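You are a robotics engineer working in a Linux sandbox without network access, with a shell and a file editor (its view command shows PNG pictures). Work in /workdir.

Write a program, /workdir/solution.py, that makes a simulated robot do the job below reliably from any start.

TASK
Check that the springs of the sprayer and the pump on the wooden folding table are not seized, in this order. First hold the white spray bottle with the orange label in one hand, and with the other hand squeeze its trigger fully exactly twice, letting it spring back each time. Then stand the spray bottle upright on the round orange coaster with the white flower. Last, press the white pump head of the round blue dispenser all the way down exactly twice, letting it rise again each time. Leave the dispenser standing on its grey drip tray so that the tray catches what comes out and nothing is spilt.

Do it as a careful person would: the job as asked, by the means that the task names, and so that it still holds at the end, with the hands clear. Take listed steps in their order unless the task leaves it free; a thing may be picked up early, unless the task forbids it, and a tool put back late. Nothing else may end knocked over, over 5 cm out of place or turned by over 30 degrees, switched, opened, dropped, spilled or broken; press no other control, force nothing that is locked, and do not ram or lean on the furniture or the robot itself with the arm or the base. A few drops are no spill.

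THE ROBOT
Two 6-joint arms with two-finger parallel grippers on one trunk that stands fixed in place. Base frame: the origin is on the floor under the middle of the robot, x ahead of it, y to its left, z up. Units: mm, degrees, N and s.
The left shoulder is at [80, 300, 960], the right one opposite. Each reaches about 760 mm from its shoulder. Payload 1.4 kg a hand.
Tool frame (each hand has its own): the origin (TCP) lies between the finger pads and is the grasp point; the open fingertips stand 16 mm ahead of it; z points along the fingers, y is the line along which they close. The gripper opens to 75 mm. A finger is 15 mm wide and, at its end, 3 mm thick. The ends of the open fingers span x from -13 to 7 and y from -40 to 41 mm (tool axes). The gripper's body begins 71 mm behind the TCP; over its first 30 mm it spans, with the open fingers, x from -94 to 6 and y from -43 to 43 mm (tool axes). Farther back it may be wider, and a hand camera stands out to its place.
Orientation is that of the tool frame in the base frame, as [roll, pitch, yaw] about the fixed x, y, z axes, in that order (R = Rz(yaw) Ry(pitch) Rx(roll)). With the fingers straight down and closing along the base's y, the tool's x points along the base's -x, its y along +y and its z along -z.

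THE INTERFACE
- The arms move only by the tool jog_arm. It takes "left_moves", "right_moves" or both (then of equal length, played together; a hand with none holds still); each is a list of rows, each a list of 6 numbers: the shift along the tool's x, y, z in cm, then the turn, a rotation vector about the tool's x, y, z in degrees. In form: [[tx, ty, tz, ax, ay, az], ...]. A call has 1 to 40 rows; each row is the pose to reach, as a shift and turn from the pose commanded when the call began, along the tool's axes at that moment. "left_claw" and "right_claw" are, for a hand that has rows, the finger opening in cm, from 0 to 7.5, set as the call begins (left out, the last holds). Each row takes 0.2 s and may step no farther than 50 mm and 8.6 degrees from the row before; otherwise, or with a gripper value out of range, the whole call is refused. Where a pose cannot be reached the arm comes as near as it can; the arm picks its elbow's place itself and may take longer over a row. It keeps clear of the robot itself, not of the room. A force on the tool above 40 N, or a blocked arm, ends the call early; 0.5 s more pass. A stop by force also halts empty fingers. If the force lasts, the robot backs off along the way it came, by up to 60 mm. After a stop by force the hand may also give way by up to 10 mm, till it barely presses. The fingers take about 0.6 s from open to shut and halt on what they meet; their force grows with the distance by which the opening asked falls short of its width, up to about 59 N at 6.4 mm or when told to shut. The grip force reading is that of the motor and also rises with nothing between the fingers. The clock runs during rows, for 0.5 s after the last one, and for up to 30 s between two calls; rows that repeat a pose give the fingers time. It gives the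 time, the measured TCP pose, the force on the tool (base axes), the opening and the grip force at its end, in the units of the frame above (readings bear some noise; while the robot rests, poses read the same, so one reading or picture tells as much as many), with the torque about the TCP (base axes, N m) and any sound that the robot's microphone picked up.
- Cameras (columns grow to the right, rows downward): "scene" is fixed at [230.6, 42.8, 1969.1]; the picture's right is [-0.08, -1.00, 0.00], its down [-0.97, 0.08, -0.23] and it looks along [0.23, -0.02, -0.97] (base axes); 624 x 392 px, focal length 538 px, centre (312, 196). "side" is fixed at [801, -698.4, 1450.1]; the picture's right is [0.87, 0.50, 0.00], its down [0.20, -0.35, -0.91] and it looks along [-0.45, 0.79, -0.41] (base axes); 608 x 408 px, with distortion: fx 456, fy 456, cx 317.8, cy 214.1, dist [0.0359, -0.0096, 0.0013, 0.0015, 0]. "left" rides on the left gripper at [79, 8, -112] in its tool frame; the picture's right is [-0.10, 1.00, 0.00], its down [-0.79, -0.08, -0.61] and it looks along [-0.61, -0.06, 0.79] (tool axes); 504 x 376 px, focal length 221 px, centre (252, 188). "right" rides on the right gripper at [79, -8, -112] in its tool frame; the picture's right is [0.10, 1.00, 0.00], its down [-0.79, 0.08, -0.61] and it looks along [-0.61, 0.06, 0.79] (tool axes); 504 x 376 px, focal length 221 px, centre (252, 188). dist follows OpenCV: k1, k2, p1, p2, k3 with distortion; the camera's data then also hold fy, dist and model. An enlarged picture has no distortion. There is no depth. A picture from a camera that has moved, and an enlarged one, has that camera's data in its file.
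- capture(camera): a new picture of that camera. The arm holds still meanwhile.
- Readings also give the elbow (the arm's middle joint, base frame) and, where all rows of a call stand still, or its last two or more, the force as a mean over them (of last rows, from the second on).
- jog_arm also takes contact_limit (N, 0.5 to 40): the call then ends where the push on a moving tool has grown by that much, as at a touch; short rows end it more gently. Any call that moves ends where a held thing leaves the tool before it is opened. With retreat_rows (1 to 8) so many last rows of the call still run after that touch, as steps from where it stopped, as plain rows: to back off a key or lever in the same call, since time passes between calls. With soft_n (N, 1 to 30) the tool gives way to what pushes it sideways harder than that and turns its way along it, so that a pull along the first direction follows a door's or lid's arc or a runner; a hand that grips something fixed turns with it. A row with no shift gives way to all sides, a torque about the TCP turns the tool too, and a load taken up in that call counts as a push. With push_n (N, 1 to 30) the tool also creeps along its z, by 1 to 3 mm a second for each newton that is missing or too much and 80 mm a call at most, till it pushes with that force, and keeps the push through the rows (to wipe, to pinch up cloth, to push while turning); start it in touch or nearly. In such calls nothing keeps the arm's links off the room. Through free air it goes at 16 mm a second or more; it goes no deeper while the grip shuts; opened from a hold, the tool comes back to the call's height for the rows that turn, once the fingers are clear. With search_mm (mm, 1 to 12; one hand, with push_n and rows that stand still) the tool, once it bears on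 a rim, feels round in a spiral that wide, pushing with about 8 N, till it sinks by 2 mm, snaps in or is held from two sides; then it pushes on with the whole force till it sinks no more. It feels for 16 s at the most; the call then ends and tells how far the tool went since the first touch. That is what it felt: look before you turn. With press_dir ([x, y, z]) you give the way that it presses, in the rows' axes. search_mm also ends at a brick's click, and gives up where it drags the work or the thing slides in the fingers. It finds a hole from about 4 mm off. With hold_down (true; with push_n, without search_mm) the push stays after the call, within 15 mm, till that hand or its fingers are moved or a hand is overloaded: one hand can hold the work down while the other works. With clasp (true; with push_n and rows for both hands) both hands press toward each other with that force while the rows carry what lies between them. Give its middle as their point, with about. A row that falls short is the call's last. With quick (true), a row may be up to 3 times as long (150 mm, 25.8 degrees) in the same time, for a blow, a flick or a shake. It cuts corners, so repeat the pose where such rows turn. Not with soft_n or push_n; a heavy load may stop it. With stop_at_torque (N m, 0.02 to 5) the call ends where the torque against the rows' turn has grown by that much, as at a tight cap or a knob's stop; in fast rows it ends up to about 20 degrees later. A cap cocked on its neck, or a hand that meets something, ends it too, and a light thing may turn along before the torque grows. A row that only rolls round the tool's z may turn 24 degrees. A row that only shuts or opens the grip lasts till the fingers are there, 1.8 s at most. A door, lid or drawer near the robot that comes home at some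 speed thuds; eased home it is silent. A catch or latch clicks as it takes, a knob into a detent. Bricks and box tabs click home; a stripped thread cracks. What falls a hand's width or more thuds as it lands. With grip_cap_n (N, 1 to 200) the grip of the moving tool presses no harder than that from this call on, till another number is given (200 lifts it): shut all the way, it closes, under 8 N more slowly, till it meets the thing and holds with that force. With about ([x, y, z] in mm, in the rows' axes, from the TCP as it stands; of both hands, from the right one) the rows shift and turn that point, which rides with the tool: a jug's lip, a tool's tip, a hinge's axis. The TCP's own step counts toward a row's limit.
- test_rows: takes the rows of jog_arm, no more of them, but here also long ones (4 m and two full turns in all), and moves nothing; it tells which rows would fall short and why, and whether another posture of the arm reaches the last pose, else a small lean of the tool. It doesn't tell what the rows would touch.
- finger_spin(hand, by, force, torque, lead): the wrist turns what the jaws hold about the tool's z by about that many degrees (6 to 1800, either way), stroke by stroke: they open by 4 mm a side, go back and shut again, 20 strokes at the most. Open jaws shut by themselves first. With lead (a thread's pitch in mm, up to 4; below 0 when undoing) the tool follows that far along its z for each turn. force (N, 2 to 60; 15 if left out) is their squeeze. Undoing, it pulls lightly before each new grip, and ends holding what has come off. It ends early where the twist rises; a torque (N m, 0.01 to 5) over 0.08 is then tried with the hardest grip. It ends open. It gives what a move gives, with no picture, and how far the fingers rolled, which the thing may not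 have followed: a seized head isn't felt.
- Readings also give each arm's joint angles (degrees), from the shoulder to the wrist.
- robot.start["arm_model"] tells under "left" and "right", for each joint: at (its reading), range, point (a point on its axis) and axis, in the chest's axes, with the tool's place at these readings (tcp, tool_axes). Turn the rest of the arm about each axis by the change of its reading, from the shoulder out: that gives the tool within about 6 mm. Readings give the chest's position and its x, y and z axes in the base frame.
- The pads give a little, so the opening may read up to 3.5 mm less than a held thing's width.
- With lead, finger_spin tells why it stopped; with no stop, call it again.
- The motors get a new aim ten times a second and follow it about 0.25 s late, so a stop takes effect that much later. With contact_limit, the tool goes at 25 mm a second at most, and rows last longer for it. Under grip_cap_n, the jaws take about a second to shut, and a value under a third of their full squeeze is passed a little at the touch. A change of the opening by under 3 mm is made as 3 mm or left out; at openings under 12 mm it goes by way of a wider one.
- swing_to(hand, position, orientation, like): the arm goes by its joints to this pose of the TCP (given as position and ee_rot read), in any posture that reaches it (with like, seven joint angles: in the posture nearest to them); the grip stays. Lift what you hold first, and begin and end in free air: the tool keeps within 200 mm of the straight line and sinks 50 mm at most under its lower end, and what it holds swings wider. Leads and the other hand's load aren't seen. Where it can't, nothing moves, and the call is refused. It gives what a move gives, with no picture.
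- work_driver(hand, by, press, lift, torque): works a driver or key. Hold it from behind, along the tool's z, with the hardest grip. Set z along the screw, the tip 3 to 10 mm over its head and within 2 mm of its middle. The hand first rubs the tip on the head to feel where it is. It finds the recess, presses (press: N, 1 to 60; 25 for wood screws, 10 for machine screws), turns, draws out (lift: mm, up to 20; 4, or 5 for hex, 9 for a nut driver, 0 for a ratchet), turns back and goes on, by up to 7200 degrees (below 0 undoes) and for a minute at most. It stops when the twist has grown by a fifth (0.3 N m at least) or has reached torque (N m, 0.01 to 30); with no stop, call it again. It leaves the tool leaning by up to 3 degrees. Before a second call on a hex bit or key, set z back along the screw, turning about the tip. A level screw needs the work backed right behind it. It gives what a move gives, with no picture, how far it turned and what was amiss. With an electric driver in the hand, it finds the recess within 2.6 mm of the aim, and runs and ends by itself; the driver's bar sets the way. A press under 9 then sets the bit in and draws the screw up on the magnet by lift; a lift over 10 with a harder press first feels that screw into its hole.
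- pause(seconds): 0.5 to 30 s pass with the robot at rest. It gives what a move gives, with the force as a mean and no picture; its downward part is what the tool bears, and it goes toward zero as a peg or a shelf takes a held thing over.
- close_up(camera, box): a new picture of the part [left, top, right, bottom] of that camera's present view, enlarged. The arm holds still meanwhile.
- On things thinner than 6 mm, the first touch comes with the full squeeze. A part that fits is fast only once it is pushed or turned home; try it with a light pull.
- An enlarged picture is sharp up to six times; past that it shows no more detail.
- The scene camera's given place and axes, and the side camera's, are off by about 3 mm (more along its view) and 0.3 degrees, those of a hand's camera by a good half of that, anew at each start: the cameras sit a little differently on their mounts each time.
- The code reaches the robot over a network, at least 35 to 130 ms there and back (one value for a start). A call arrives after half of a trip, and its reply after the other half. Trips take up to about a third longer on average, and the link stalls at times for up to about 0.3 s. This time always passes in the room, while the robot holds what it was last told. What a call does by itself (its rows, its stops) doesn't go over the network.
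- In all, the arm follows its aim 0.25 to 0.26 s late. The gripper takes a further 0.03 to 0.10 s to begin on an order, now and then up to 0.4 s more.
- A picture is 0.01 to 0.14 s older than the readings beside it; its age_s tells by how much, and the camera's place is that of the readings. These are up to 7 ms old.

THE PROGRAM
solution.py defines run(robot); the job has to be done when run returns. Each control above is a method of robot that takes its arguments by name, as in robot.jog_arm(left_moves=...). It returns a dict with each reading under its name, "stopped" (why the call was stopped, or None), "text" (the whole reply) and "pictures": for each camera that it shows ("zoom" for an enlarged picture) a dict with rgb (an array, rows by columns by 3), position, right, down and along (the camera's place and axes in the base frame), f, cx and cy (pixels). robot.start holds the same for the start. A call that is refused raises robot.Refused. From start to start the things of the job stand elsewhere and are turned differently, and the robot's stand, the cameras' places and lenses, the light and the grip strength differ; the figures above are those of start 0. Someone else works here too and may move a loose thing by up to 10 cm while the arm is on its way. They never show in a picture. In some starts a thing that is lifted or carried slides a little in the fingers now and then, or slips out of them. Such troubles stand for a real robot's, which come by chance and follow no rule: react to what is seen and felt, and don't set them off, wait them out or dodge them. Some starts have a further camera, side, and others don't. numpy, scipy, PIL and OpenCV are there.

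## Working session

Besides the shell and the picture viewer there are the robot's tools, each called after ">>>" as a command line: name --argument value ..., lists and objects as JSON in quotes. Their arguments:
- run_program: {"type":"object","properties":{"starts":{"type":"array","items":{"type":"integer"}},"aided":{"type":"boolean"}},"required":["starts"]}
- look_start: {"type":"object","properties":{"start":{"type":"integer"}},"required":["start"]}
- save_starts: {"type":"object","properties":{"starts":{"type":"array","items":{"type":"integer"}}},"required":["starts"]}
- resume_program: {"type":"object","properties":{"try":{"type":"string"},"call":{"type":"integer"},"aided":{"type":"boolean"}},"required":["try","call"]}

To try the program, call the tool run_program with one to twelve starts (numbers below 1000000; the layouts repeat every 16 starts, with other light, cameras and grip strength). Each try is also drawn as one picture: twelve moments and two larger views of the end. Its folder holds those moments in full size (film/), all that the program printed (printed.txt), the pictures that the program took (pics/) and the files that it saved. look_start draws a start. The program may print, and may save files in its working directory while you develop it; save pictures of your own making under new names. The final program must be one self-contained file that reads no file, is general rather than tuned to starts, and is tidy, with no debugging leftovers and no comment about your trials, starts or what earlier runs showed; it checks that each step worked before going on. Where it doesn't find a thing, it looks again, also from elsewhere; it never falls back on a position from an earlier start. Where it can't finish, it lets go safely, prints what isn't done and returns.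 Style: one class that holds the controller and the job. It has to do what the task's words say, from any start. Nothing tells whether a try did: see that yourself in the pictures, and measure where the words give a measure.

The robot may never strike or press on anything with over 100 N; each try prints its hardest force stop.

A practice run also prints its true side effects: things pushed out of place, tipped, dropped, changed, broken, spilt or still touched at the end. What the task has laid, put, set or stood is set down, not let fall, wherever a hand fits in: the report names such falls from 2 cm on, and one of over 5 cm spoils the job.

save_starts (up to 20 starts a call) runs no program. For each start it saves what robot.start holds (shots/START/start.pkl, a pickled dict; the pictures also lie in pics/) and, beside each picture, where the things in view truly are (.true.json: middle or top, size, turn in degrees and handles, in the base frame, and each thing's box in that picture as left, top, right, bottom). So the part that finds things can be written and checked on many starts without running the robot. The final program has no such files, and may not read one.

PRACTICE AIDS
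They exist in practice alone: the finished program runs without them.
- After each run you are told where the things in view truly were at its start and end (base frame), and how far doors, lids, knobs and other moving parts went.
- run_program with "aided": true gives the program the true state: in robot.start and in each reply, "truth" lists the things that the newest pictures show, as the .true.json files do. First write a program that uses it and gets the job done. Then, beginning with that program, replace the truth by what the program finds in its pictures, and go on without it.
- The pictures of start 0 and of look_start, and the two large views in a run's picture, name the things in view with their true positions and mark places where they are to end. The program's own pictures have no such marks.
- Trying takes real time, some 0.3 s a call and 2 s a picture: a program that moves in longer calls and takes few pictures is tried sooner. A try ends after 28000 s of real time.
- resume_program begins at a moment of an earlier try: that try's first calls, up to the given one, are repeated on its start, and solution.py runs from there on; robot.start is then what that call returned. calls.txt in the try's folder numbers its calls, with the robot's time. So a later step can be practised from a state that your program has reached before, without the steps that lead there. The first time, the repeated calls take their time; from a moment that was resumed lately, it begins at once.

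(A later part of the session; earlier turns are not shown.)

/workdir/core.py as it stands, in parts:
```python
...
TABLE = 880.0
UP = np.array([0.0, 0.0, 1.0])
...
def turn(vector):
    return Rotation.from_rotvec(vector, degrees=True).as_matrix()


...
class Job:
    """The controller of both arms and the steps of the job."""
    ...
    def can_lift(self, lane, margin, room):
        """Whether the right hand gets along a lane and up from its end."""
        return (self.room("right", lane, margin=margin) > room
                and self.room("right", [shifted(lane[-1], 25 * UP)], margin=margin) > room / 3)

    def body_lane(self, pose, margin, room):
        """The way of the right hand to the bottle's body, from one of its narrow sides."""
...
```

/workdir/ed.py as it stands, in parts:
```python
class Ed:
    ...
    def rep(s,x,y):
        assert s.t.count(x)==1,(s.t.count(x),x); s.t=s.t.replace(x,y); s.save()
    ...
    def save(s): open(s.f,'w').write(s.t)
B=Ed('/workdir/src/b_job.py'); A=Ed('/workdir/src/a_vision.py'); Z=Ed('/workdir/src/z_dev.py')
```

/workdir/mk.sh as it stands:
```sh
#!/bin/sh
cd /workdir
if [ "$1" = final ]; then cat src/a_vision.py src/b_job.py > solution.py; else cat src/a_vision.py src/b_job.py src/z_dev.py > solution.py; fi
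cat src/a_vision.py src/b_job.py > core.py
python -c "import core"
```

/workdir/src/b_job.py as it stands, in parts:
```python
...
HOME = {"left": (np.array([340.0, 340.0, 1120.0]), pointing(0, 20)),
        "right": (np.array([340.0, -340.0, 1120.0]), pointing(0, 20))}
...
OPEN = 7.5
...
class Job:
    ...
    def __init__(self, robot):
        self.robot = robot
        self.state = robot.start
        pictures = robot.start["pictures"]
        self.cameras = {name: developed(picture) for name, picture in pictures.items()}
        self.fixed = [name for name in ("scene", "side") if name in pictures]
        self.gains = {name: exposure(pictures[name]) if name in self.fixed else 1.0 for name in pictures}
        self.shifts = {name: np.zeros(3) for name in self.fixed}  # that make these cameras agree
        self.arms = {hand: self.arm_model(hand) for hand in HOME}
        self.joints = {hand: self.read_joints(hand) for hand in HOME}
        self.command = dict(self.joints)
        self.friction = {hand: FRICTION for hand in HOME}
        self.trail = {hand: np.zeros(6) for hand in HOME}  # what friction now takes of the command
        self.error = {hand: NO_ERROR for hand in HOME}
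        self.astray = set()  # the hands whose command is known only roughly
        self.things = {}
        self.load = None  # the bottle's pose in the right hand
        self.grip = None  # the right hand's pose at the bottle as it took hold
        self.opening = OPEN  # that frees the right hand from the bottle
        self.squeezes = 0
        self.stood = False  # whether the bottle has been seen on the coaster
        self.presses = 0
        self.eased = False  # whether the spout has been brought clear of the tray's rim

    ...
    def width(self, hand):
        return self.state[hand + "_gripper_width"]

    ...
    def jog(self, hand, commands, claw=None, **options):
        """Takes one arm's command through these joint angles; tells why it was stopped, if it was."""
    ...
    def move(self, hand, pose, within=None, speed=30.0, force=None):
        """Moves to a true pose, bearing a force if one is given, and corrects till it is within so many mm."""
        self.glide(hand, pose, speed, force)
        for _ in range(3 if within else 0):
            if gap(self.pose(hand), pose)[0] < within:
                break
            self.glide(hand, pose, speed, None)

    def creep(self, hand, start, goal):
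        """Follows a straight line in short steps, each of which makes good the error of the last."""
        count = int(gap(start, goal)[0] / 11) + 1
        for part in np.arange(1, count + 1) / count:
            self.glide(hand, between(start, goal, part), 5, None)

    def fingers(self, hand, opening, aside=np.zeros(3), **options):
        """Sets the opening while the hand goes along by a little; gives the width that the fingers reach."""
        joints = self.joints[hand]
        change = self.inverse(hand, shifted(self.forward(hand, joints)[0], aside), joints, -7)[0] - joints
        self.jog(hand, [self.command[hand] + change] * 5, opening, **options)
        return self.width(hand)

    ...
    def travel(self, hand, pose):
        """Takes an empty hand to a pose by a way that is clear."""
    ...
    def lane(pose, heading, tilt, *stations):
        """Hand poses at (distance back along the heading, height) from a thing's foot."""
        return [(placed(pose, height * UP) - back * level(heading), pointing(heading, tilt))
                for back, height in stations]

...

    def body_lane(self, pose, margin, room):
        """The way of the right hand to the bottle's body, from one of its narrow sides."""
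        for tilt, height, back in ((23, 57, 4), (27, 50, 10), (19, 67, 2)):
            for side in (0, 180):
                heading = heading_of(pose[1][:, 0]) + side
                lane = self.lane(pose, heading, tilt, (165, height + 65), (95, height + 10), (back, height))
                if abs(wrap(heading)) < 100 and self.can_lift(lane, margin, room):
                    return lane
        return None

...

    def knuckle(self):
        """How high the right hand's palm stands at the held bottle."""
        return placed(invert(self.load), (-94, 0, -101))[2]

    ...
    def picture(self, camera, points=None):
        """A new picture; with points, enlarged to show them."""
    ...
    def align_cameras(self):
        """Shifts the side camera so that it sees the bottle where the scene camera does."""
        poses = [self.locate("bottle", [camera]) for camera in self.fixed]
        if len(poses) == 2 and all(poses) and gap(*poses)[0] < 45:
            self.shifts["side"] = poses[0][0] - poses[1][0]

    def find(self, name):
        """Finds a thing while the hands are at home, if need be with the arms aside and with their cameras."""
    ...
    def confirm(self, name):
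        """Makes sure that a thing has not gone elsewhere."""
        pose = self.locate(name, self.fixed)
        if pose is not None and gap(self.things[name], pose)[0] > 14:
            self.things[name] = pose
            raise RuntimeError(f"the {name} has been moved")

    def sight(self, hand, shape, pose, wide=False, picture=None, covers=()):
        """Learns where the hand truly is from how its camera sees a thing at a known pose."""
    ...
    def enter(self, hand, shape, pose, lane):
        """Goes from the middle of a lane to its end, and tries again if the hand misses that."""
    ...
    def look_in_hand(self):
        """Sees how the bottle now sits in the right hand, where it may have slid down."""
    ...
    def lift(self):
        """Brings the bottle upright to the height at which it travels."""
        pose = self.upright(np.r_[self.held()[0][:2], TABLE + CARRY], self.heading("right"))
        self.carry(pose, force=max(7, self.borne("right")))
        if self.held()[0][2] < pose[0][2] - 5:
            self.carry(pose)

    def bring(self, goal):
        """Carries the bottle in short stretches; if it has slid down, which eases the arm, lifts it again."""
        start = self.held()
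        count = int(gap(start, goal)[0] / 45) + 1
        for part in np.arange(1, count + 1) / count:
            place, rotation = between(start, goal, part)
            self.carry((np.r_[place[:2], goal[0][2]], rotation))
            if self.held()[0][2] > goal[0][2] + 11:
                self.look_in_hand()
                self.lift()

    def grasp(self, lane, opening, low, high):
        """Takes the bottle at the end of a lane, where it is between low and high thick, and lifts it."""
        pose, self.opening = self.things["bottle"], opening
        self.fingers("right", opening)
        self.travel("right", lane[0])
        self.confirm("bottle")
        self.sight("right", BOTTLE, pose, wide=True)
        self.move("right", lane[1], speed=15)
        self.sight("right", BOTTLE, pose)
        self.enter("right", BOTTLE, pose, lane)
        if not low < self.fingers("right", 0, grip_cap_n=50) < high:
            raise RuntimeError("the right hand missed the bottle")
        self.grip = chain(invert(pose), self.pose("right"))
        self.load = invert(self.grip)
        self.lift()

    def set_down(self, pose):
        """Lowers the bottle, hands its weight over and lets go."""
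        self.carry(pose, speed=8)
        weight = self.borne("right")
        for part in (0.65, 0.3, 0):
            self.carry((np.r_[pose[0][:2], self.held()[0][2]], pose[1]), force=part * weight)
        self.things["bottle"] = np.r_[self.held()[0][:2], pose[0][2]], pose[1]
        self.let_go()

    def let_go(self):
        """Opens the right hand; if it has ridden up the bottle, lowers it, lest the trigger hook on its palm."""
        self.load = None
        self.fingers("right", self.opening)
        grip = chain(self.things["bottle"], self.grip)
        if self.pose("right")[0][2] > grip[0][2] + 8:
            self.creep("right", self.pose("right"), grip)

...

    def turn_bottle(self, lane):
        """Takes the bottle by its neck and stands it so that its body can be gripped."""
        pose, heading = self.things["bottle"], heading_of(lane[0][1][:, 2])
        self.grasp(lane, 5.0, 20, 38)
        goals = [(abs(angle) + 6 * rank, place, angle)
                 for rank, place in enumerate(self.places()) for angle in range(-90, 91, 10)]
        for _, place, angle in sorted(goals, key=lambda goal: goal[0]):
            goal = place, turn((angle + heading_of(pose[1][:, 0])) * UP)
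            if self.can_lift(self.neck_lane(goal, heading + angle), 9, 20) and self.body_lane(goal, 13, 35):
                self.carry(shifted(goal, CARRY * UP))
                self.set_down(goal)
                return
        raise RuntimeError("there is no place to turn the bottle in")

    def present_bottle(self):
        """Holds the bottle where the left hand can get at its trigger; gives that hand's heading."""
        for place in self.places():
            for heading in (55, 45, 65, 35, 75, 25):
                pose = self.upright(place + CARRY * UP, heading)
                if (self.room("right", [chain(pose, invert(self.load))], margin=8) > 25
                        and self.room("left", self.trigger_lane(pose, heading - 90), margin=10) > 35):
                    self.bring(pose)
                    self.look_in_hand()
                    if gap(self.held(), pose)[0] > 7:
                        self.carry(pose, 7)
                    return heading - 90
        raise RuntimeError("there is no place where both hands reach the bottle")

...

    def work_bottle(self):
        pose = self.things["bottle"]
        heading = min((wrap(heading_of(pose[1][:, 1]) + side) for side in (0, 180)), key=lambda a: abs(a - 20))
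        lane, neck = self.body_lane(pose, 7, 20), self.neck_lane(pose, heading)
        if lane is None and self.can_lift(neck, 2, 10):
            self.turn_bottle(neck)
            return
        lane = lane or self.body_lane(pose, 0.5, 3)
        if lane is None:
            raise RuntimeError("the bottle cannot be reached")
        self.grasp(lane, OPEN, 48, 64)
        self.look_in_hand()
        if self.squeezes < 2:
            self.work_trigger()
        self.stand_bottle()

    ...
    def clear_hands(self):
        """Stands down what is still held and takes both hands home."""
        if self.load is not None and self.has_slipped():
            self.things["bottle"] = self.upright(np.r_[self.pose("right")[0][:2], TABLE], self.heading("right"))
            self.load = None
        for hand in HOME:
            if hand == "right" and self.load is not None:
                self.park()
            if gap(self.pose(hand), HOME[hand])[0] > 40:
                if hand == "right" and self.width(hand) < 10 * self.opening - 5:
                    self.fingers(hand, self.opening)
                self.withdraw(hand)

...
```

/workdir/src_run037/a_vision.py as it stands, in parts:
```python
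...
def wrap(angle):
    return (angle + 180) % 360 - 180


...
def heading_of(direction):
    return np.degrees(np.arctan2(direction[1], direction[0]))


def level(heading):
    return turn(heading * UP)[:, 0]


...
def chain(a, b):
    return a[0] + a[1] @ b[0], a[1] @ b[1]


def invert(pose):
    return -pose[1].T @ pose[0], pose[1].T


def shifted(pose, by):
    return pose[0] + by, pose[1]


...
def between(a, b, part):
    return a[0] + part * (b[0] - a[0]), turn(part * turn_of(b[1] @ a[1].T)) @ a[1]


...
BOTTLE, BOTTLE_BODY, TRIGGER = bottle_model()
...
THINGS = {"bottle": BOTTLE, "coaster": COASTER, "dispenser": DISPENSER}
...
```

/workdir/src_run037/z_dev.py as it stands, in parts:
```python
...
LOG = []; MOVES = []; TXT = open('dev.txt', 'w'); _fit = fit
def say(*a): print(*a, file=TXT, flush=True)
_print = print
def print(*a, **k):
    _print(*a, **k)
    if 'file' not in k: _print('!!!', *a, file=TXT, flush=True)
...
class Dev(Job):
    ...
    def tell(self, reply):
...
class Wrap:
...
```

```bash
cd /workdir && cat > src/z_neck.py <<'EOF'

VARIANTS = [(-10, 4, 184, 1.5), (-10, 4, 180, 1.5), (-10, 4, 189, 1.5), (-10, 8, 184, 3.5), (10, 5, 192, 1.5)]
class Neck(Dev):
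    def neck_lane(self, pose, heading):
        t, f, h, _ = self.v
        return self.lane(pose, heading, 10, (130, 205)) + self.lane(pose, heading, t, (66, h), (f, h))
    def run(self):
        for hand in HOME:
            self.move(hand, shifted(self.pose(hand), (-10, 0, 110)), speed=40)
            self.move(hand, HOME[hand], speed=45)
        self.align_cameras()
        for self.v in VARIANTS:
            try:
                self.clear_hands()
                for name in THINGS: self.find(name)
                pose = self.things['bottle']
                heading = min((wrap(heading_of(pose[1][:, 1]) + side) for side in (0, 180)), key=lambda a: abs(a - 20))
                say('#### VARIANT', self.v)
                self.grasp(self.neck_lane(pose, heading), 5.0, 20, 38)
                self.robot.close_up(camera='right', box=[170, 110, 340, 237])
                w = self.width('right'); a = self.T['stain spray']
                self.jog('right', [self.command['right']] * 5, (w + 1 + self.v[3]) / 10)
                self.picture('right'); b = self.T['stain spray']; w1 = self.width('right')
                self.fingers('right', 0, grip_cap_n=50)
                self.picture('right'); c = self.T['stain spray']
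                _print(self.v, 'w', w, w1, self.width('right'), a[:5], b[:5], c[:5])
                self.set_down(pose)
            except RuntimeError as e:
                _print(self.v, 'ERR', e)
                if 'not to be seen' in str(e): return
        self.clear_hands()
def run(robot):
    w = Wrap(robot); w.job = j = Neck(w); j.tell(robot.start); j.calls = 0
    try: j.run()
    except Exception: say(traceback.format_exc()); print(traceback.format_exc().splitlines()[-1])
    pickle.dump(LOG, open('log.pkl', 'wb'))
EOF
cat src/a_vision.py src/b_job.py src/z_dev.py src/z_neck.py > solution.py
```

```text
(no output)
```

>>> run_program --starts '[8,10,14]' --aided true

```text
start 8: the program ran to its end; ended at 105 s after 98 calls; force stops 0; side effects: spray tipped; picture: runs/042_start8/film.png
truly, at the start (base frame, mm): stain spray middle [638.0, 5.0, 1015.0], turned 135.0 degrees; stain spray trigger middle [663.0, -21.0, 1105.0], turned to -0.0 degrees (shut 0.0, open 20.0); orange felt coaster with transfer middle [585.0, -251.0, 882.0], turned -31.0 degrees; detergent pump middle [720.0, 217.0, 1076.0], slid to -0.0 (shut 0.0, open 18.0); blue washcloth middle [643.0, -502.0, 883.0], its own corners [[536.0, -405.0, 883.0], [544.0, -603.0, 883.0], [743.0, -595.0, 884.0], [735.0, -398.0, 884.0]], 100% lying open; odds and ends tray middle [720.0, 215.0, 895.0], turned 90.0 degrees; detergent dispenser middle [720.0, 240.0, 980.0], turned 0.0 degrees; spare pacs drawer middle [747.0, -420.0, 750.0], slid to 0.0 (shut 0.0, open 336.0); stain kit drawer middle [747.0, 460.0, 750.0], slid to 0.0 (shut 0.0, open 336.0); kitchen scale tare button middle [814.0, -245.0, 899.0], slid to -0.0 (shut 0.0, open 2.0); stain brush middle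 [820.0, 380.0, 897.0], turned -80.0 degrees
truly, at the end (base frame, mm): stain spray middle [716.0, 66.0, 907.0], turned 113.0 degrees; stain spray trigger middle [813.0, 68.0, 905.0], turned to -0.0 degrees (shut 0.0, open 20.0); orange felt coaster with transfer middle [585.0, -251.0, 882.0], turned -31.0 degrees; detergent pump middle [720.0, 217.0, 1076.0], slid to -0.0 (shut 0.0, open 18.0); blue washcloth middle [643.0, -502.0, 883.0], its own corners [[536.0, -405.0, 883.0], [544.0, -603.0, 883.0], [743.0, -595.0, 884.0], [735.0, -398.0, 884.0]], 100% lying open; detergent dispenser middle [720.0, 240.0, 980.0], turned 0.0 degrees
truly, parts that move: stain spray trigger turns from 0 (shut) to 20 (open) degrees: -0 at the start, -0 to -0 on the way, -0 at the end; detergent pump slides from 0 (shut) to 18 (open) mm: -0 at the start, -0 to -0 on the way, -0 at the end; spare pacs drawer slides from 0 (shut) to 336 (open) mm: 0 at the start, 0 to 0 on the way, 0 at the end; stain kit drawer slides from 0 (shut) to 336 (open) mm: 0 at the start, 0 to 0 on the way, 0 at the end; kitchen scale tare button slides from 0 (shut) to 2 (open) mm: -0 at the start, -0 to -0 on the way, -0 at the end; sock drawer slides from 0 (shut) to 336 (open) mm: -0 at the start, -0 to -0 on the way, -0 at the end
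(-10, 4, 184, 1.5) w 30.9 34.0 33.3 [637.0, 8.0, 1029.0, 135.0, 0] [628.0, 8.0, 1017.0, 130.0, 6] [627.0, 8.0, 1017.0, 130.0, 6]
(-10, 4, 180, 1.5) w 30.9 35.4 34.7 [606.0, -7.0, 1027.0, 131.0, 1] [580.0, -1.0, 1021.0, 124.0, 14] [580.0, -1.0, 1020.0, 124.0, 14]
(-10, 4, 189, 1.5) ERR the bottle is not to be seen

start 10: the program ran to its end; ended at 110 s after 101 calls; force stops 0; side effects: spray tipped; picture: runs/042_start10/film.png
truly, at the start (base frame, mm): stain spray middle [601.0, -11.0, 1015.0], turned 103.0 degrees; stain spray trigger middle [609.0, -47.0, 1105.0], turned to -0.0 degrees (shut 0.0, open 20.0); orange felt coaster with transfer middle [503.0, -258.0, 882.0], turned -23.0 degrees; detergent pump middle [579.0, 177.0, 1076.0], slid to -0.0 (shut 0.0, open 18.0); odds and ends tray middle [579.0, 175.0, 895.0], turned 90.0 degrees; detergent dispenser middle [579.0, 200.0, 980.0], turned 0.0 degrees; kitchen scale tare button middle [673.0, -285.0, 899.0], slid to -0.0 (shut 0.0, open 2.0); stain brush middle [679.0, 340.0, 897.0], turned -80.0 degrees; stain kit drawer middle [647.0, 360.0, 750.0], slid to 0.0 (shut 0.0, open 336.0); blue washcloth middle [543.0, -602.0, 883.0], its own corners [[436.0, -505.0, 883.0], [444.0, -703.0, 883.0], [643.0, -695.0, 884.0], [635.0, -498.0, 884.0]], 100% lying open; sponge middle [679.0, 470.0, 896.0]; spare pacs drawer middle [647.0, -520.0, 750.0], slid to 0.0 (shut 0.0, open 336.0); sock drawer middle [647.0, -80.0, 750.0], slid to -0.0 (shut 0.0, open 336.0); kitchen scale middle [759.0, -230.0, 889.0], turned -90.0 degrees; brass door key middle [835.0, 345.0, 881.0], turned -70.0 degrees; dosing cup middle [789.0, 510.0, 910.0], turned -90.0 degrees
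truly, at the end (base frame, mm): stain spray middle [713.0, -15.0, 908.0], turned 99.0 degrees; stain spray trigger middle [808.0, -37.0, 908.0], turned to -0.0 degrees (shut 0.0, open 20.0); orange felt coaster with transfer middle [503.0, -258.0, 882.0], turned -23.0 degrees; detergent pump middle [579.0, 177.0, 1076.0], slid to -0.0 (shut 0.0, open 18.0); detergent dispenser middle [579.0, 200.0, 980.0], turned 0.0 degrees; odds and ends tray middle [579.0, 175.0, 895.0], turned 90.0 degrees; kitchen scale tare button middle [673.0, -285.0, 899.0], slid to -0.0 (shut 0.0, open 2.0); blue washcloth middle [543.0, -602.0, 883.0], its own corners [[436.0, -505.0, 883.0], [444.0, -703.0, 883.0], [643.0, -695.0, 884.0], [635.0, -498.0, 884.0]], 100% lying open; stain brush middle [679.0, 340.0, 897.0], turned -80.0 degrees; sponge middle [679.0, 470.0, 896.0]
truly, parts that move: stain spray trigger turns from 0 (shut) to 20 (open) degrees: -0 at the start, -0 to -0 on the way, -0 at the end; detergent pump slides from 0 (shut) to 18 (open) mm: -0 at the start, -0 to -0 on the way, -0 at the end; kitchen scale tare button slides from 0 (shut) to 2 (open) mm: -0 at the start, -0 to -0 on the way, -0 at the end; stain kit drawer slides from 0 (shut) to 336 (open) mm: 0 at the start, 0 to 0 on the way, 0 at the end; spare pacs drawer slides from 0 (shut) to 336 (open) mm: 0 at the start, 0 to 0 on the way, 0 at the end; sock drawer slides from 0 (shut) to 336 (open) mm: -0 at the start, -0 to -0 on the way, -0 at the end; clothes peg leg turns from 0 (shut) to 22 (open) degrees: -0 at the start, -0 to -0 on the way, -0 at the end; clothes peg leg turns from 0 (shut) to 22 (open) degrees: -0 at the start, -0 to -0 on the way, -0 at the end
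(-10, 4, 184, 1.5) w 29.8 32.9 32.5 [601.0, -11.0, 1027.0, 103.0, 0] [598.0, -10.0, 1016.0, 98.0, 3] [598.0, -10.0, 1016.0, 98.0, 3]
(-10, 4, 180, 1.5) w 30.5 34.6 34.3 [585.0, -14.0, 1025.0, 98.0, 1] [567.0, -1.0, 1020.0, 90.0, 12] [567.0, -1.0, 1019.0, 90.0, 11]
(-10, 4, 189, 1.5) ERR the bottle is not to be seen

start 14: the program ran to its end; ended at 202 s after 173 calls; force stops 0; side effects: none; picture: runs/042_start14/film.png
truly, at the start (base frame, mm): stain spray middle [489.0, -67.0, 1015.0], turned -47.0 degrees; stain spray trigger middle [464.0, -40.0, 1105.0], turned to -0.0 degrees (shut 0.0, open 20.0); orange felt coaster with transfer middle [473.0, -247.0, 882.0], turned -152.0 degrees; detergent pump middle [576.0, 127.0, 1076.0], slid to -0.0 (shut 0.0, open 18.0); detergent dispenser middle [576.0, 150.0, 980.0], turned 0.0 degrees; odds and ends tray middle [576.0, 125.0, 895.0], turned 90.0 degrees; kitchen scale tare button middle [670.0, -335.0, 899.0], slid to -0.0 (shut 0.0, open 2.0); stain brush middle [676.0, 290.0, 897.0], turned -80.0 degrees; stain kit drawer middle [647.0, 310.0, 750.0], slid to 0.0 (shut 0.0, open 336.0); sponge middle [676.0, 420.0, 896.0]; sock drawer middle [647.0, -130.0, 750.0], slid to -0.0 (shut 0.0, open 336.0); kitchen scale middle [756.0, -280.0, 889.0], turned -90.0 degrees; blue washcloth middle [543.0, -652.0, 883.0], its own corners [[436.0, -555.0, 883.0], [444.0, -753.0, 883.0], [643.0, -745.0, 884.0], [635.0, -548.0, 884.0]], 100% lying open; spare pacs drawer middle [647.0, -570.0, 750.0], slid to 0.0 (shut 0.0, open 336.0); dosing cup middle [786.0, 460.0, 910.0], turned -90.0 degrees; brass door key middle [835.0, 295.0, 881.0], turned -70.0 degrees
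truly, at the end (base frame, mm): stain spray middle [450.0, -131.0, 1015.0], turned -12.0 degrees; stain spray trigger middle [414.0, -123.0, 1105.0], turned to -0.0 degrees (shut 0.0, open 20.0); orange felt coaster with transfer middle [473.0, -247.0, 882.0], turned -152.0 degrees; detergent pump middle [576.0, 127.0, 1076.0], slid to -0.0 (shut 0.0, open 18.0); detergent dispenser middle [576.0, 150.0, 980.0], turned 0.0 degrees; kitchen scale tare button middle [670.0, -335.0, 899.0], slid to -0.0 (shut 0.0, open 2.0); odds and ends tray middle [576.0, 125.0, 895.0], turned 90.0 degrees; stain brush middle [676.0, 290.0, 897.0], turned -80.0 degrees; sponge middle [676.0, 420.0, 896.0]; blue washcloth middle [543.0, -652.0, 883.0], its own corners [[436.0, -555.0, 883.0], [444.0, -753.0, 883.0], [643.0, -745.0, 884.0], [635.0, -548.0, 884.0]], 100% lying open
truly, parts that move: stain spray trigger turns from 0 (shut) to 20 (open) degrees: -0 at the start, -0 to -0 on the way, -0 at the end; detergent pump slides from 0 (shut) to 18 (open) mm: -0 at the start, -0 to -0 on the way, -0 at the end; kitchen scale tare button slides from 0 (shut) to 2 (open) mm: -0 at the start, -0 to -0 on the way, -0 at the end; stain kit drawer slides from 0 (shut) to 336 (open) mm: 0 at the start, 0 to 0 on the way, 0 at the end; sock drawer slides from 0 (shut) to 336 (open) mm: -0 at the start, -0 to -0 on the way, -0 at the end; spare pacs drawer slides from 0 (shut) to 336 (open) mm: 0 at the start, 0 to 0 on the way, 0 at the end
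(-10, 4, 184, 1.5) w 30.6 33.9 33.4 [488.0, -64.0, 1030.0, -46.0, 1] [491.0, -69.0, 1017.0, -41.0, 5] [491.0, -70.0, 1017.0, -41.0, 5]
(-10, 4, 180, 1.5) w 34.9 37.8 32.8 [476.0, -87.0, 1035.0, -41.0, 1] [477.0, -90.0, 1016.0, -38.0, 2] [476.0, -89.0, 1016.0, -38.0, 2]
(-10, 4, 189, 1.5) w 30.1 33.9 33.6 [467.0, -100.0, 1034.0, -37.0, 0] [470.0, -105.0, 1018.0, -31.0, 6] [470.0, -105.0, 1018.0, -31.0, 6]
(-10, 8, 184, 3.5) w 30.6 34.6 32.6 [459.0, -123.0, 1038.0, -30.0, 1] [461.0, -125.0, 1015.0, -28.0, 1] [460.0, -125.0, 1016.0, -28.0, 1]
(10, 5, 192, 1.5) w 32.3 34.4 0.0 [457.0, -128.0, 1035.0, -26.0, 0] [463.0, -116.0, 1017.0, -21.0, 7] [456.0, -115.0, 1016.0, -16.0, 7]
```

```bash
cd /workdir && grep -v "creep<enter" runs/042_start8/dev.txt | cut -c1-150 | sed -n '/VARIANT/,$p' | head -48; python3 - <<'EOF'
from PIL import Image
import glob, json
fs=[]
for r in ('042_start8','042_start14'):
    for f in sorted(glob.glob(f'runs/{r}/pics/*zoom.png')):
        if Image.open(f).size==(504,376): fs.append(f)
print(fs)
W=Image.new('RGB',(504*3,376*2))
for k,f in enumerate(fs[:6]): W.paste(Image.open(f).convert('RGB'),((k%3)*504,(k//3)*376))
W.save('v_neck.png')
EOF
```

```text
#### VARIANT (-10, 4, 184, 1.5)
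 15  13.8 R fingers<grasp [340.4, -340.3, 1126.4] h-0 t18.3 b0.1 F [1, 1, 2] w 50.0 0.0  
 16  16.3 R travel<grasp [541.7, -83.5, 1090.9] h45 t9.4 b-0.1 F [-7, -2, -3] w 50.0 0.0  
      fit#10 measure met 0.90 d [-0.0, 0.0, 0.0] [0.0, 0.0, -0.0] |x| 0.0
      fit#11 sight met 0.91 d [-2.8, 9.9, -8.3] [1.6, 2.6, -1.0] |x| 1.7
      fit#11 sight met 0.93 d [-3.1, 9.8, -8.5] [1.6, 2.6, -1.0] |x| 1.6
      fit#11 sight met 0.93 d [0.4, -0.0, -0.0] [0.0, -0.0, -0.1] |x| 0.2
      fit#11 sight met 0.93 d [0.4, -0.0, -0.0] [0.0, -0.0, -0.1] |x| 0.2
 19  20.1 R grasp [585.2, -42.8, 1057.5] h44 t-9.0 b0.2 F [-3, -1, 1] w 50.0 0.1  
      fit#12 sight met 0.88 d [4.6, -0.3, 3.0] [0.0, -0.1, -0.3] |x| 1.5
      fit#12 sight met 0.88 d [4.6, -0.2, 3.0] [0.1, -0.1, -0.3] |x| 1.5
 27  29.3 R fingers<grasp [632.7, 1.1, 1063.9] h44 t-9.9 b-0.0 F [-6, -3, 0] w 30.9 54.9  
 28  30.9 R lift<grasp [632.3, 0.9, 1069.8] h44 t-7.8 b7.6 F [0, 0, -7] w 30.9 54.8  
        TRUE stain spray [635.0, 6.0, 1016.0, 135.0, 2]
 29  31.7 R lift<grasp [632.7, 2.1, 1083.5] h44 t-9.8 b7.4 F [0, 0, -11] w 30.9 55.3  
        TRUE stain spray [637.0, 8.0, 1029.0, 135.0, 0]
 31  33.8 R  [631.9, 2.4, 1098.2] h44 t-12.4 b6.0 F [2, 1, -4] w 34.0 5.3  
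        TRUE stain spray [628.0, 8.0, 1017.0, 130.0, 6]
 33  35.6 R fingers [631.5, 2.7, 1098.1] h44 t-12.3 b6.0 F [0, 1, -5] w 33.3 51.8  
 35  37.4 R set_down [628.8, 3.2, 1094.0] h45 t-15.0 b3.3 F [-1, 0, -1] w 33.0 49.4  
 36  38.4 R set_down [633.1, 2.0, 1095.0] h44 t-10.6 b1.4 F [7, 3, 0] w 33.0 49.4  
        TRUE stain spray [626.0, 5.0, 1017.0, 128.0, 8]
 37  39.1 R set_down [632.9, 1.4, 1094.1] h44 t-9.8 b1.0 F [3, 3, 1] w 33.0 49.4  
 38  39.9 R set_down [632.3, 1.4, 1093.4] h44 t-10.1 b-0.3 F [6, 5, 0] w 33.0 48.9  
 39  41.7 R fingers<let_go [632.6, 0.3, 1092.6] h44 t-9.9 b-0.1 F [7, 3, -1] w 50.0 0.0  
 40  42.6 R creep<let_go [634.3, 1.5, 1084.2] h44 t-10.8 b-0.8 F [1, 1, 2] w 50.0 0.0  
 41  43.8 R creep<let_go [633.1, 1.2, 1068.7] h44 t-9.5 b-0.8 F [-4, 0, 2] w 50.0 0.0  
        TRUE stain spray [621.0, 2.0, 1017.0, 128.0, 8]
 42  44.5 R creep<let_go [633.4, 1.0, 1059.1] h44 t-9.1 b-0.5 F [0, 1, 2] w 50.0 0.0  
=== CLEAR
 43  46.5 R withdraw<clear_hands [564.2, -65.3, 1061.4] h44 t-8.8 b0.2 F [6, 3, 0] w 50.0 0.1  
        TRUE stain spray [605.0, -8.0, 1015.0, 131.0, 0]
 44  49.0 R travel<withdraw [338.8, -341.3, 1116.0] h-1 t20.4 b0.1 F [0, 1, -5] w 50.0 0.1  
      fit#15 measure met 0.93 d [-32.9, -12.5, 0.0] [0.0, 0.0, -3.5] |x| 4.4
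      fit#16 measure met 0.96 d [0.2, -0.1, 0.0] [0.0, 0.0, 0.0] |x| 0.0
      fit#17 measure met 0.82 d [0.0, -0.0, 0.0] [0.0, 0.0, -0.0] |x| 0.0
#### VARIANT (-10, 4, 180, 1.5)
 48  51.4 R fingers<grasp [338.7, -341.4, 1115.9] h-1 t20.3 b0.2 F [1, 1, -2] w 50.0 0.1  
 49  53.7 R travel<grasp [500.7, -91.7, 1084.3] h41 t10.4 b0.3 F [-7, -3, -3] w 50.0 0.0  
      fit#18 measure met 0.93 d [-0.1, 0.0, 0.0] [0.0, 0.0, -0.0] |x| 0.0
      fit#19 sight met 0.93 d [-4.2, 0.3, -4.3] [0.2, 0.1, -0.1] |x| 0.7
      fit#19 sight met 0.93 d [-4.2, 0.3, -4.3] [0.2, 0.1, -0.1] |x| 0.7
      fit#19 sight met 0.93 d [-0.1, -0.1, -0.1] [0.0, -0.0, -0.0] |x| 0.1
      fit#19 sight met 0.94 d [-0.1, -0.1, -0.1] [0.0, -0.0, -0.0] |x| 0.1
 52  57.5 R grasp [552.3, -52.0, 1059.3] h41 t-10.2 b0.0 F [-1, -1, 1] w 50.0 0.0  
      fit#20 sight met 0.90 d [5.7, -0.4, 2.2] [-0.2, -0.1, -0.3] |x| 2.0
      fit#20 sight met 0.90 d [5.7, -0.4, 2.2] [-0.2, -0.1, -0.3] |x| 2.0
 60  66.9 R fingers<grasp [601.1, -11.3, 1060.3] h41 t-10.0 b0.2 F [-4, -3, 1] w 34.3 55.1  
['runs/042_start8/pics/034_zoom.png', 'runs/042_start8/pics/073_zoom.png', 'runs/042_start14/pics/034_zoom.png', 'runs/042_start14/pics/073_zoom.png', 'runs/042_start14/pics/113_zoom.png', 'runs/042_start14/pics/152_zoom.png', 'runs/042_start14/pics/189_zoom.png']
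```

View /workdir/v_neck.png

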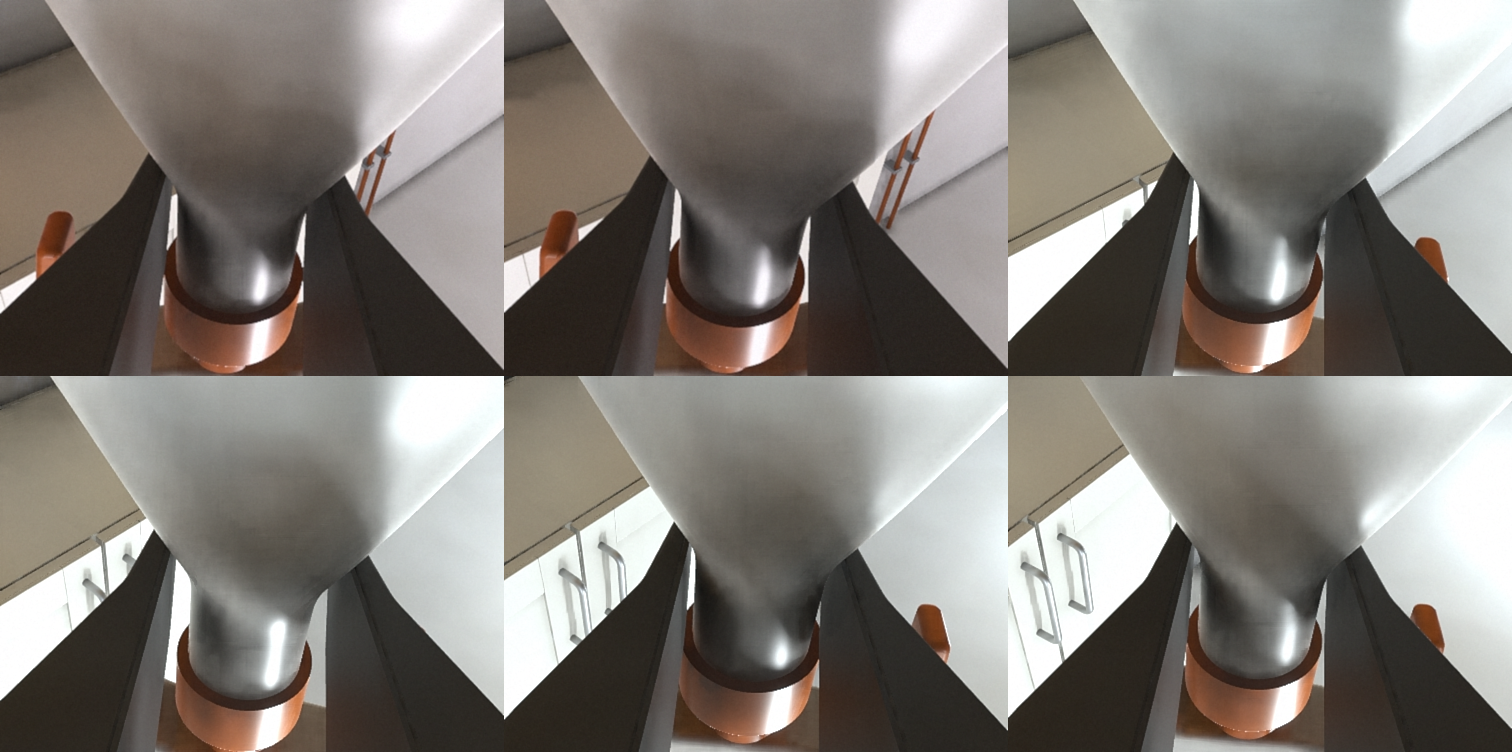

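```bash
cd /workdir && ./mk.sh final && cat > t_slant.py <<'EOF'
import pickle, json, glob, numpy as np
from core import *
a=np.linspace(0,2*np.pi,3600,endpoint=False); e=2.71
k=(abs(np.cos(a))**e+abs(np.sin(a))**e)**(-1/e); P=np.c_[53*k*np.cos(a),29*k*np.sin(a),0*a]
for th in (0,10,15,20,25,30,35,40,45):
    Q=P@turn(th*UP).T; out=[]
    for W in (61,63,65,67):
        ds=[d for d in np.arange(-45,14,0.5) if np.ptp(Q[Q[:,0]<d,1])<W]; d=max(ds); S=Q[Q[:,0]<d]
        i=np.where(Q[:,0]<d)[0][np.argmax(S[:,1])]; t=Q[(i+1)%3600]-Q[i-1]
        out.append('W%d tip %.0f mid %.1f beta %.0f'%(W,d,(S[:,1].max()+S[:,1].min())/2,abs(np.degrees(np.arctan(t[1]/t[0])))))
    print(th,'bulge at %.0f'%Q[np.argmin(Q[:,1]),0],'front %.0f'%Q[:,0].min(),out)
class R: pass
for n in (0, 1, 8, 10, 12, 14):
    r = R(); r.start = pickle.load(open(f'shots/{n}/start.pkl', 'rb')); j = Job(r)
    t = json.load(open(glob.glob(f'shots/{n}/**/*scene*.true.json', recursive=True)[0])); t = t if isinstance(t, list) else t['things']
    g = {x['name']: x for x in t}; b = g['stain spray']; d = g['detergent dispenser']; c = [v for k, v in g.items() if 'coaster' in k][0]
    pose = np.r_[b['centre'][:2], TABLE], turn(b['yaw'] * UP)
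    j.things = dict(bottle=pose, coaster=(np.r_[c['centre'][:2], TABLE], np.eye(3)), dispenser=(np.r_[d['centre'][:2], TABLE], turn(-90 * UP)))
    for m, room in ((7, 20), (3, 10), (0.5, 3)):
        ok = [h for h in range(-90, 100, 2) if j.body_lane((pose[0], turn(h * UP)), m, room)]
        print(n, b['yaw'], m, room, min(ok), max(ok), 'slant', min(abs(wrap(2 * (h - b['yaw']))) / 2 for h in ok))
EOF
python3 t_slant.py
```

```text
0 bulge at -0 front -53 ['W61 tip 14 mid 0.0 beta 0', 'W63 tip 14 mid 0.0 beta 0', 'W65 tip 14 mid 0.0 beta 0', 'W67 tip 14 mid 0.0 beta 0']
10 bulge at -21 front -53 ['W61 tip 0 mid -1.0 beta 9', 'W63 tip 14 mid -0.2 beta 5', 'W65 tip 14 mid -0.2 beta 5', 'W67 tip 14 mid -0.2 beta 5']
15 bulge at -24 front -53 ['W61 tip -10 mid -3.0 beta 15', 'W63 tip -2 mid -1.9 beta 14', 'W65 tip 7 mid -0.9 beta 11', 'W67 tip 14 mid -0.4 beta 8']
20 bulge at -25 front -52 ['W61 tip -15 mid -5.1 beta 21', 'W63 tip -10 mid -4.1 beta 20', 'W65 tip -4 mid -3.1 beta 19', 'W67 tip 2 mid -2.1 beta 17']
25 bulge at -25 front -51 ['W61 tip -19 mid -7.4 beta 26', 'W63 tip -14 mid -6.3 beta 25', 'W65 tip -10 mid -5.4 beta 25', 'W67 tip -6 mid -4.3 beta 24']
30 bulge at -25 front -50 ['W61 tip -22 mid -9.5 beta 31', 'W63 tip -18 mid -8.6 beta 30', 'W65 tip -15 mid -7.6 beta 30', 'W67 tip -12 mid -6.6 beta 30']
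35 bulge at -24 front -49 ['W61 tip -24 mid -11.6 beta 36', 'W63 tip -21 mid -10.7 beta 36', 'W65 tip -18 mid -9.7 beta 35', 'W67 tip -15 mid -8.6 beta 35']
40 bulge at -22 front -48 ['W61 tip -25 mid -13.6 beta 41', 'W63 tip -23 mid -12.8 beta 41', 'W65 tip -20 mid -11.8 beta 40', 'W67 tip -18 mid -10.7 beta 40']
45 bulge at -20 front -46 ['W61 tip -26 mid -15.0 beta 46', 'W63 tip -24 mid -14.4 beta 46', 'W65 tip -22 mid -13.5 beta 45', 'W67 tip -20 mid -12.5 beta 45']
0 73.0 7 20 -28 78 slant 1.0
0 73.0 3 10 -30 78 slant 1.0
0 73.0 0.5 3 -30 78 slant 1.0
1 94.0 7 20 -34 72 slant 22.0
1 94.0 3 10 -34 74 slant 20.0
1 94.0 0.5 3 -34 74 slant 20.0
8 135.0 7 20 -18 74 slant 27.0
8 135.0 3 10 -20 76 slant 25.0
8 135.0 0.5 3 -22 78 slant 23.0
10 103.0 7 20 -24 80 slant 23.0
10 103.0 3 10 -26 82 slant 21.0
10 103.0 0.5 3 -26 82 slant 21.0
12 76.0 7 20 -40 70 slant 6.0
12 76.0 3 10 -42 72 slant 4.0
12 76.0 0.5 3 -42 72 slant 4.0
14 -47.0 7 20 -26 84 slant 21.0
14 -47.0 3 10 -28 84 slant 19.0
14 -47.0 0.5 3 -28 86 slant 19.0
```

```bash
cd /workdir && nproc && cat > t_cover.py <<'EOF'
import pickle, numpy as np
from multiprocessing import Pool
from core import *
class R: pass
r = R(); r.start = pickle.load(open('shots/1/start.pkl', 'rb')); j = Job(r)
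def one(p):
    x, y = p
    pose = np.array([x, y, TABLE]), np.eye(3)
    j.things = dict(bottle=pose, dispenser=(np.array([620, 240, TABLE]), turn(-90 * UP)))
    body = [h for h in range(-90, 100, 5) if j.body_lane((pose[0], turn(h * UP)), 4, 12)]
    neck = [h for h in range(-90, 100, 5) if j.can_lift(j.neck_lane(pose, h), 2, 10)]
    f = lambda v: (min(v), max(v)) if v else None
    return x, y, f(body), f(neck)
with Pool(4) as P:
    for o in P.map(one, [(x, y) for x in (450, 550, 650, 690, 730) for y in (-250, -120, 0, 60)]): print(o)
EOF
python3 t_cover.py
```

```text
2
(450, -250, (-40, 55), (-35, 50))
(450, -120, (-25, 75), (-20, 70))
(450, 0, (-90, 90), (-15, 90))
(450, 60, (-90, 95), (-10, 95))
(550, -250, (-50, 60), (-45, 60))
(550, -120, (-35, 75), (-35, 75))
(550, 0, (-20, 85), (-25, 85))
(550, 60, (-90, 90), (-15, 90))
(650, -250, (-50, 60), (-50, 60))
(650, -120, (-35, 70), (-35, 70))
(650, 0, (-15, 70), (-10, 65))
(650, 60, (5, 65), (5, 55))
(690, -250, (-45, 55), (-45, 55))
(690, -120, (-30, 60), (-25, 55))
(690, 0, (-5, 55), (5, 45))
(690, 60, (25, 35), None)
(730, -250, (-35, 45), (-30, 40))
(730, -120, (-15, 45), (-10, 40))
(730, 0, None, None)
(730, 60, None, None)
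```

```bash
cd /workdir && python3 - <<'EOF'
from ed import *
B.between('    def body_lane(self, pose, margin, room):', '    def knuckle(self):', '''    def body_lane(self, pose, margin, room, slant=0):
        """The way of the right hand to the bottle's body, from one of its narrow sides; or None.

        At a slant the fingers fit round the near end only, so the way ends short of the middle and beside it."""
        short = np.interp(abs(slant), (0, 10, 20, 48), (0, 4, 25, 41))
        aside = np.sign(slant) * np.interp(abs(slant), (11, 48), (0, 15.5))
        for tilt, height, back in ((23, 57, 4), (27, 50, 10), (19, 67, 2)):
            for side in (0, 180):
                heading = heading_of(pose[1][:, 0]) + side + slant
                stations = (165, height + 65), (95, height + 10), (max(back, short), height)
                lane = self.lane(shifted(pose, aside * level(heading + 90)), heading, tilt, *stations)
                if abs(wrap(heading)) < 100 and self.can_lift(lane, margin, room):
                    return lane
        return None

''')
B.between('    def grasp(self, lane, opening, low, high):', '    def set_down(self, pose):', '''    def grasp(self, lane, force):
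        """Shuts the right hand on the bottle at the end of a lane."""
        pose = self.things["bottle"]
        self.fingers("right", OPEN)
        self.travel("right", lane[0])
        self.confirm("bottle")
        self.sight("right", BOTTLE, pose, wide=True)
        self.move("right", lane[1], speed=15)
        self.sight("right", BOTTLE, pose)
        self.enter("right", BOTTLE, pose, lane)
        if not 45 < self.fingers("right", 0, grip_cap_n=force) < 70:
            raise RuntimeError("the right hand missed the bottle")

    def pick_up(self, lane):
        self.grasp(lane, 50)
        if not 48 < self.width("right") < 64:
            raise RuntimeError("the bottle does not sit squarely in the right hand")
        self.grip = chain(invert(self.things["bottle"]), self.pose("right"))
        self.load = invert(self.grip)
        self.lift()

''')
B.between('    def turn_bottle(self, lane):', '    def present_bottle(self):', '''    def turn_bottle(self, lane, slant):
        """Takes the bottle by its near end and turns it where it stands, so that its body can be gripped."""
        self.grasp(lane, 20)
        foot = self.things["bottle"][0], np.eye(3)
        start = self.pose("right")
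        turned = foot[0], turn((slant + 15 * np.sign(slant)) * UP)
        self.creep("right", start, chain(turned, chain(invert(foot), start)))

''')
B.between('    def work_bottle(self):', '        self.look_in_hand()\n        if self.squeezes < 2:', '''    def approach(self):
        """The most nearly straight lane to the bottle's body, with room to spare if there is any, and its slant."""
        for margin, room in ((7, 20), (0.5, 3)):
            for slant in sorted(range(-48, 49, 4), key=abs):
                lane = self.body_lane(self.things["bottle"], margin, room, slant)
                if lane:
                    return lane, slant
        raise RuntimeError("the bottle cannot be reached")

    def work_bottle(self):
        lane, slant = self.approach()
        if slant:
            self.turn_bottle(lane, slant)
            return
        self.pick_up(lane)
''')
B.rep('        self.opening = OPEN  # that frees the right hand from the bottle\n', '')
B.rep('        self.fingers("right", self.opening)\n        grip', '        self.fingers("right", OPEN)\n        grip')
B.rep('''self.width(hand) < 10 * self.opening - 5:
                    self.fingers(hand, self.opening)''', '''self.width(hand) < 10 * OPEN - 3:
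                    self.fingers(hand, OPEN)''')
EOF
grep -n "opening\|neck" src/b_job.py; cat > src/z_neck.py <<'EOF'

class Slant(Dev):
    def run(self):
        for hand in HOME:
            self.move(hand, shifted(self.pose(hand), (-10, 0, 110)), speed=40)
            self.move(hand, HOME[hand], speed=45)
        self.align_cameras()
        for want in (None, 48, 36, 24):
            try:
                self.clear_hands()
                for name in THINGS: self.find(name)
                pose = self.things['bottle']
                if want is None:
                    t0 = time.process_time(); lane, slant = self.approach(); say('plan', time.process_time() - t0)
                    if not slant: continue
                else:
                    opts = [(abs(wrap(heading_of(l[0][1][:, 2]) + s + 15 * np.sign(s) - 25)), s, l) for s in (want, -want) for l in [self.body_lane(pose, 3, 10, s)] if l]
                    if not opts: continue
                    _, slant, lane = min(opts, key=lambda o: o[0])
                    if _ > 50: _print('skip', want, _); continue
                say('#### SLANT', slant); a = self.T['stain spray']
                self.turn_bottle(lane, slant)
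                w = self.width('right'); self.picture('right'); b = self.T['stain spray']; h = self.heading('right')
                self.clear_hands(); self.picture('scene'); c = self.T['stain spray']
                _print(slant, 'w', w, 'h%.0f' % h, a[:5], b[:5], c[:5])
            except RuntimeError as e:
                _print(want, 'ERR', e)
                if 'not to be seen' in str(e): return
        self.clear_hands()
def run(robot):
    w = Wrap(robot); w.job = j = Slant(w); j.tell(robot.start); j.calls = 0
    try: j.run()
    except Exception: say(traceback.format_exc()); print(traceback.format_exc().splitlines()[-1])
    pickle.dump(LOG, open('log.pkl', 'wb'))
EOF
./mk.sh; cat src/a_vision.py src/b_job.py src/z_dev.py src/z_neck.py > solution.py
```

```text
187:    def fingers(self, hand, opening, aside=np.zeros(3), **options):
188:        """Sets the opening while the hand goes along by a little; gives the width that the fingers reach."""
191:        self.jog(hand, [self.command[hand] + change] * 5, opening, **options)
```

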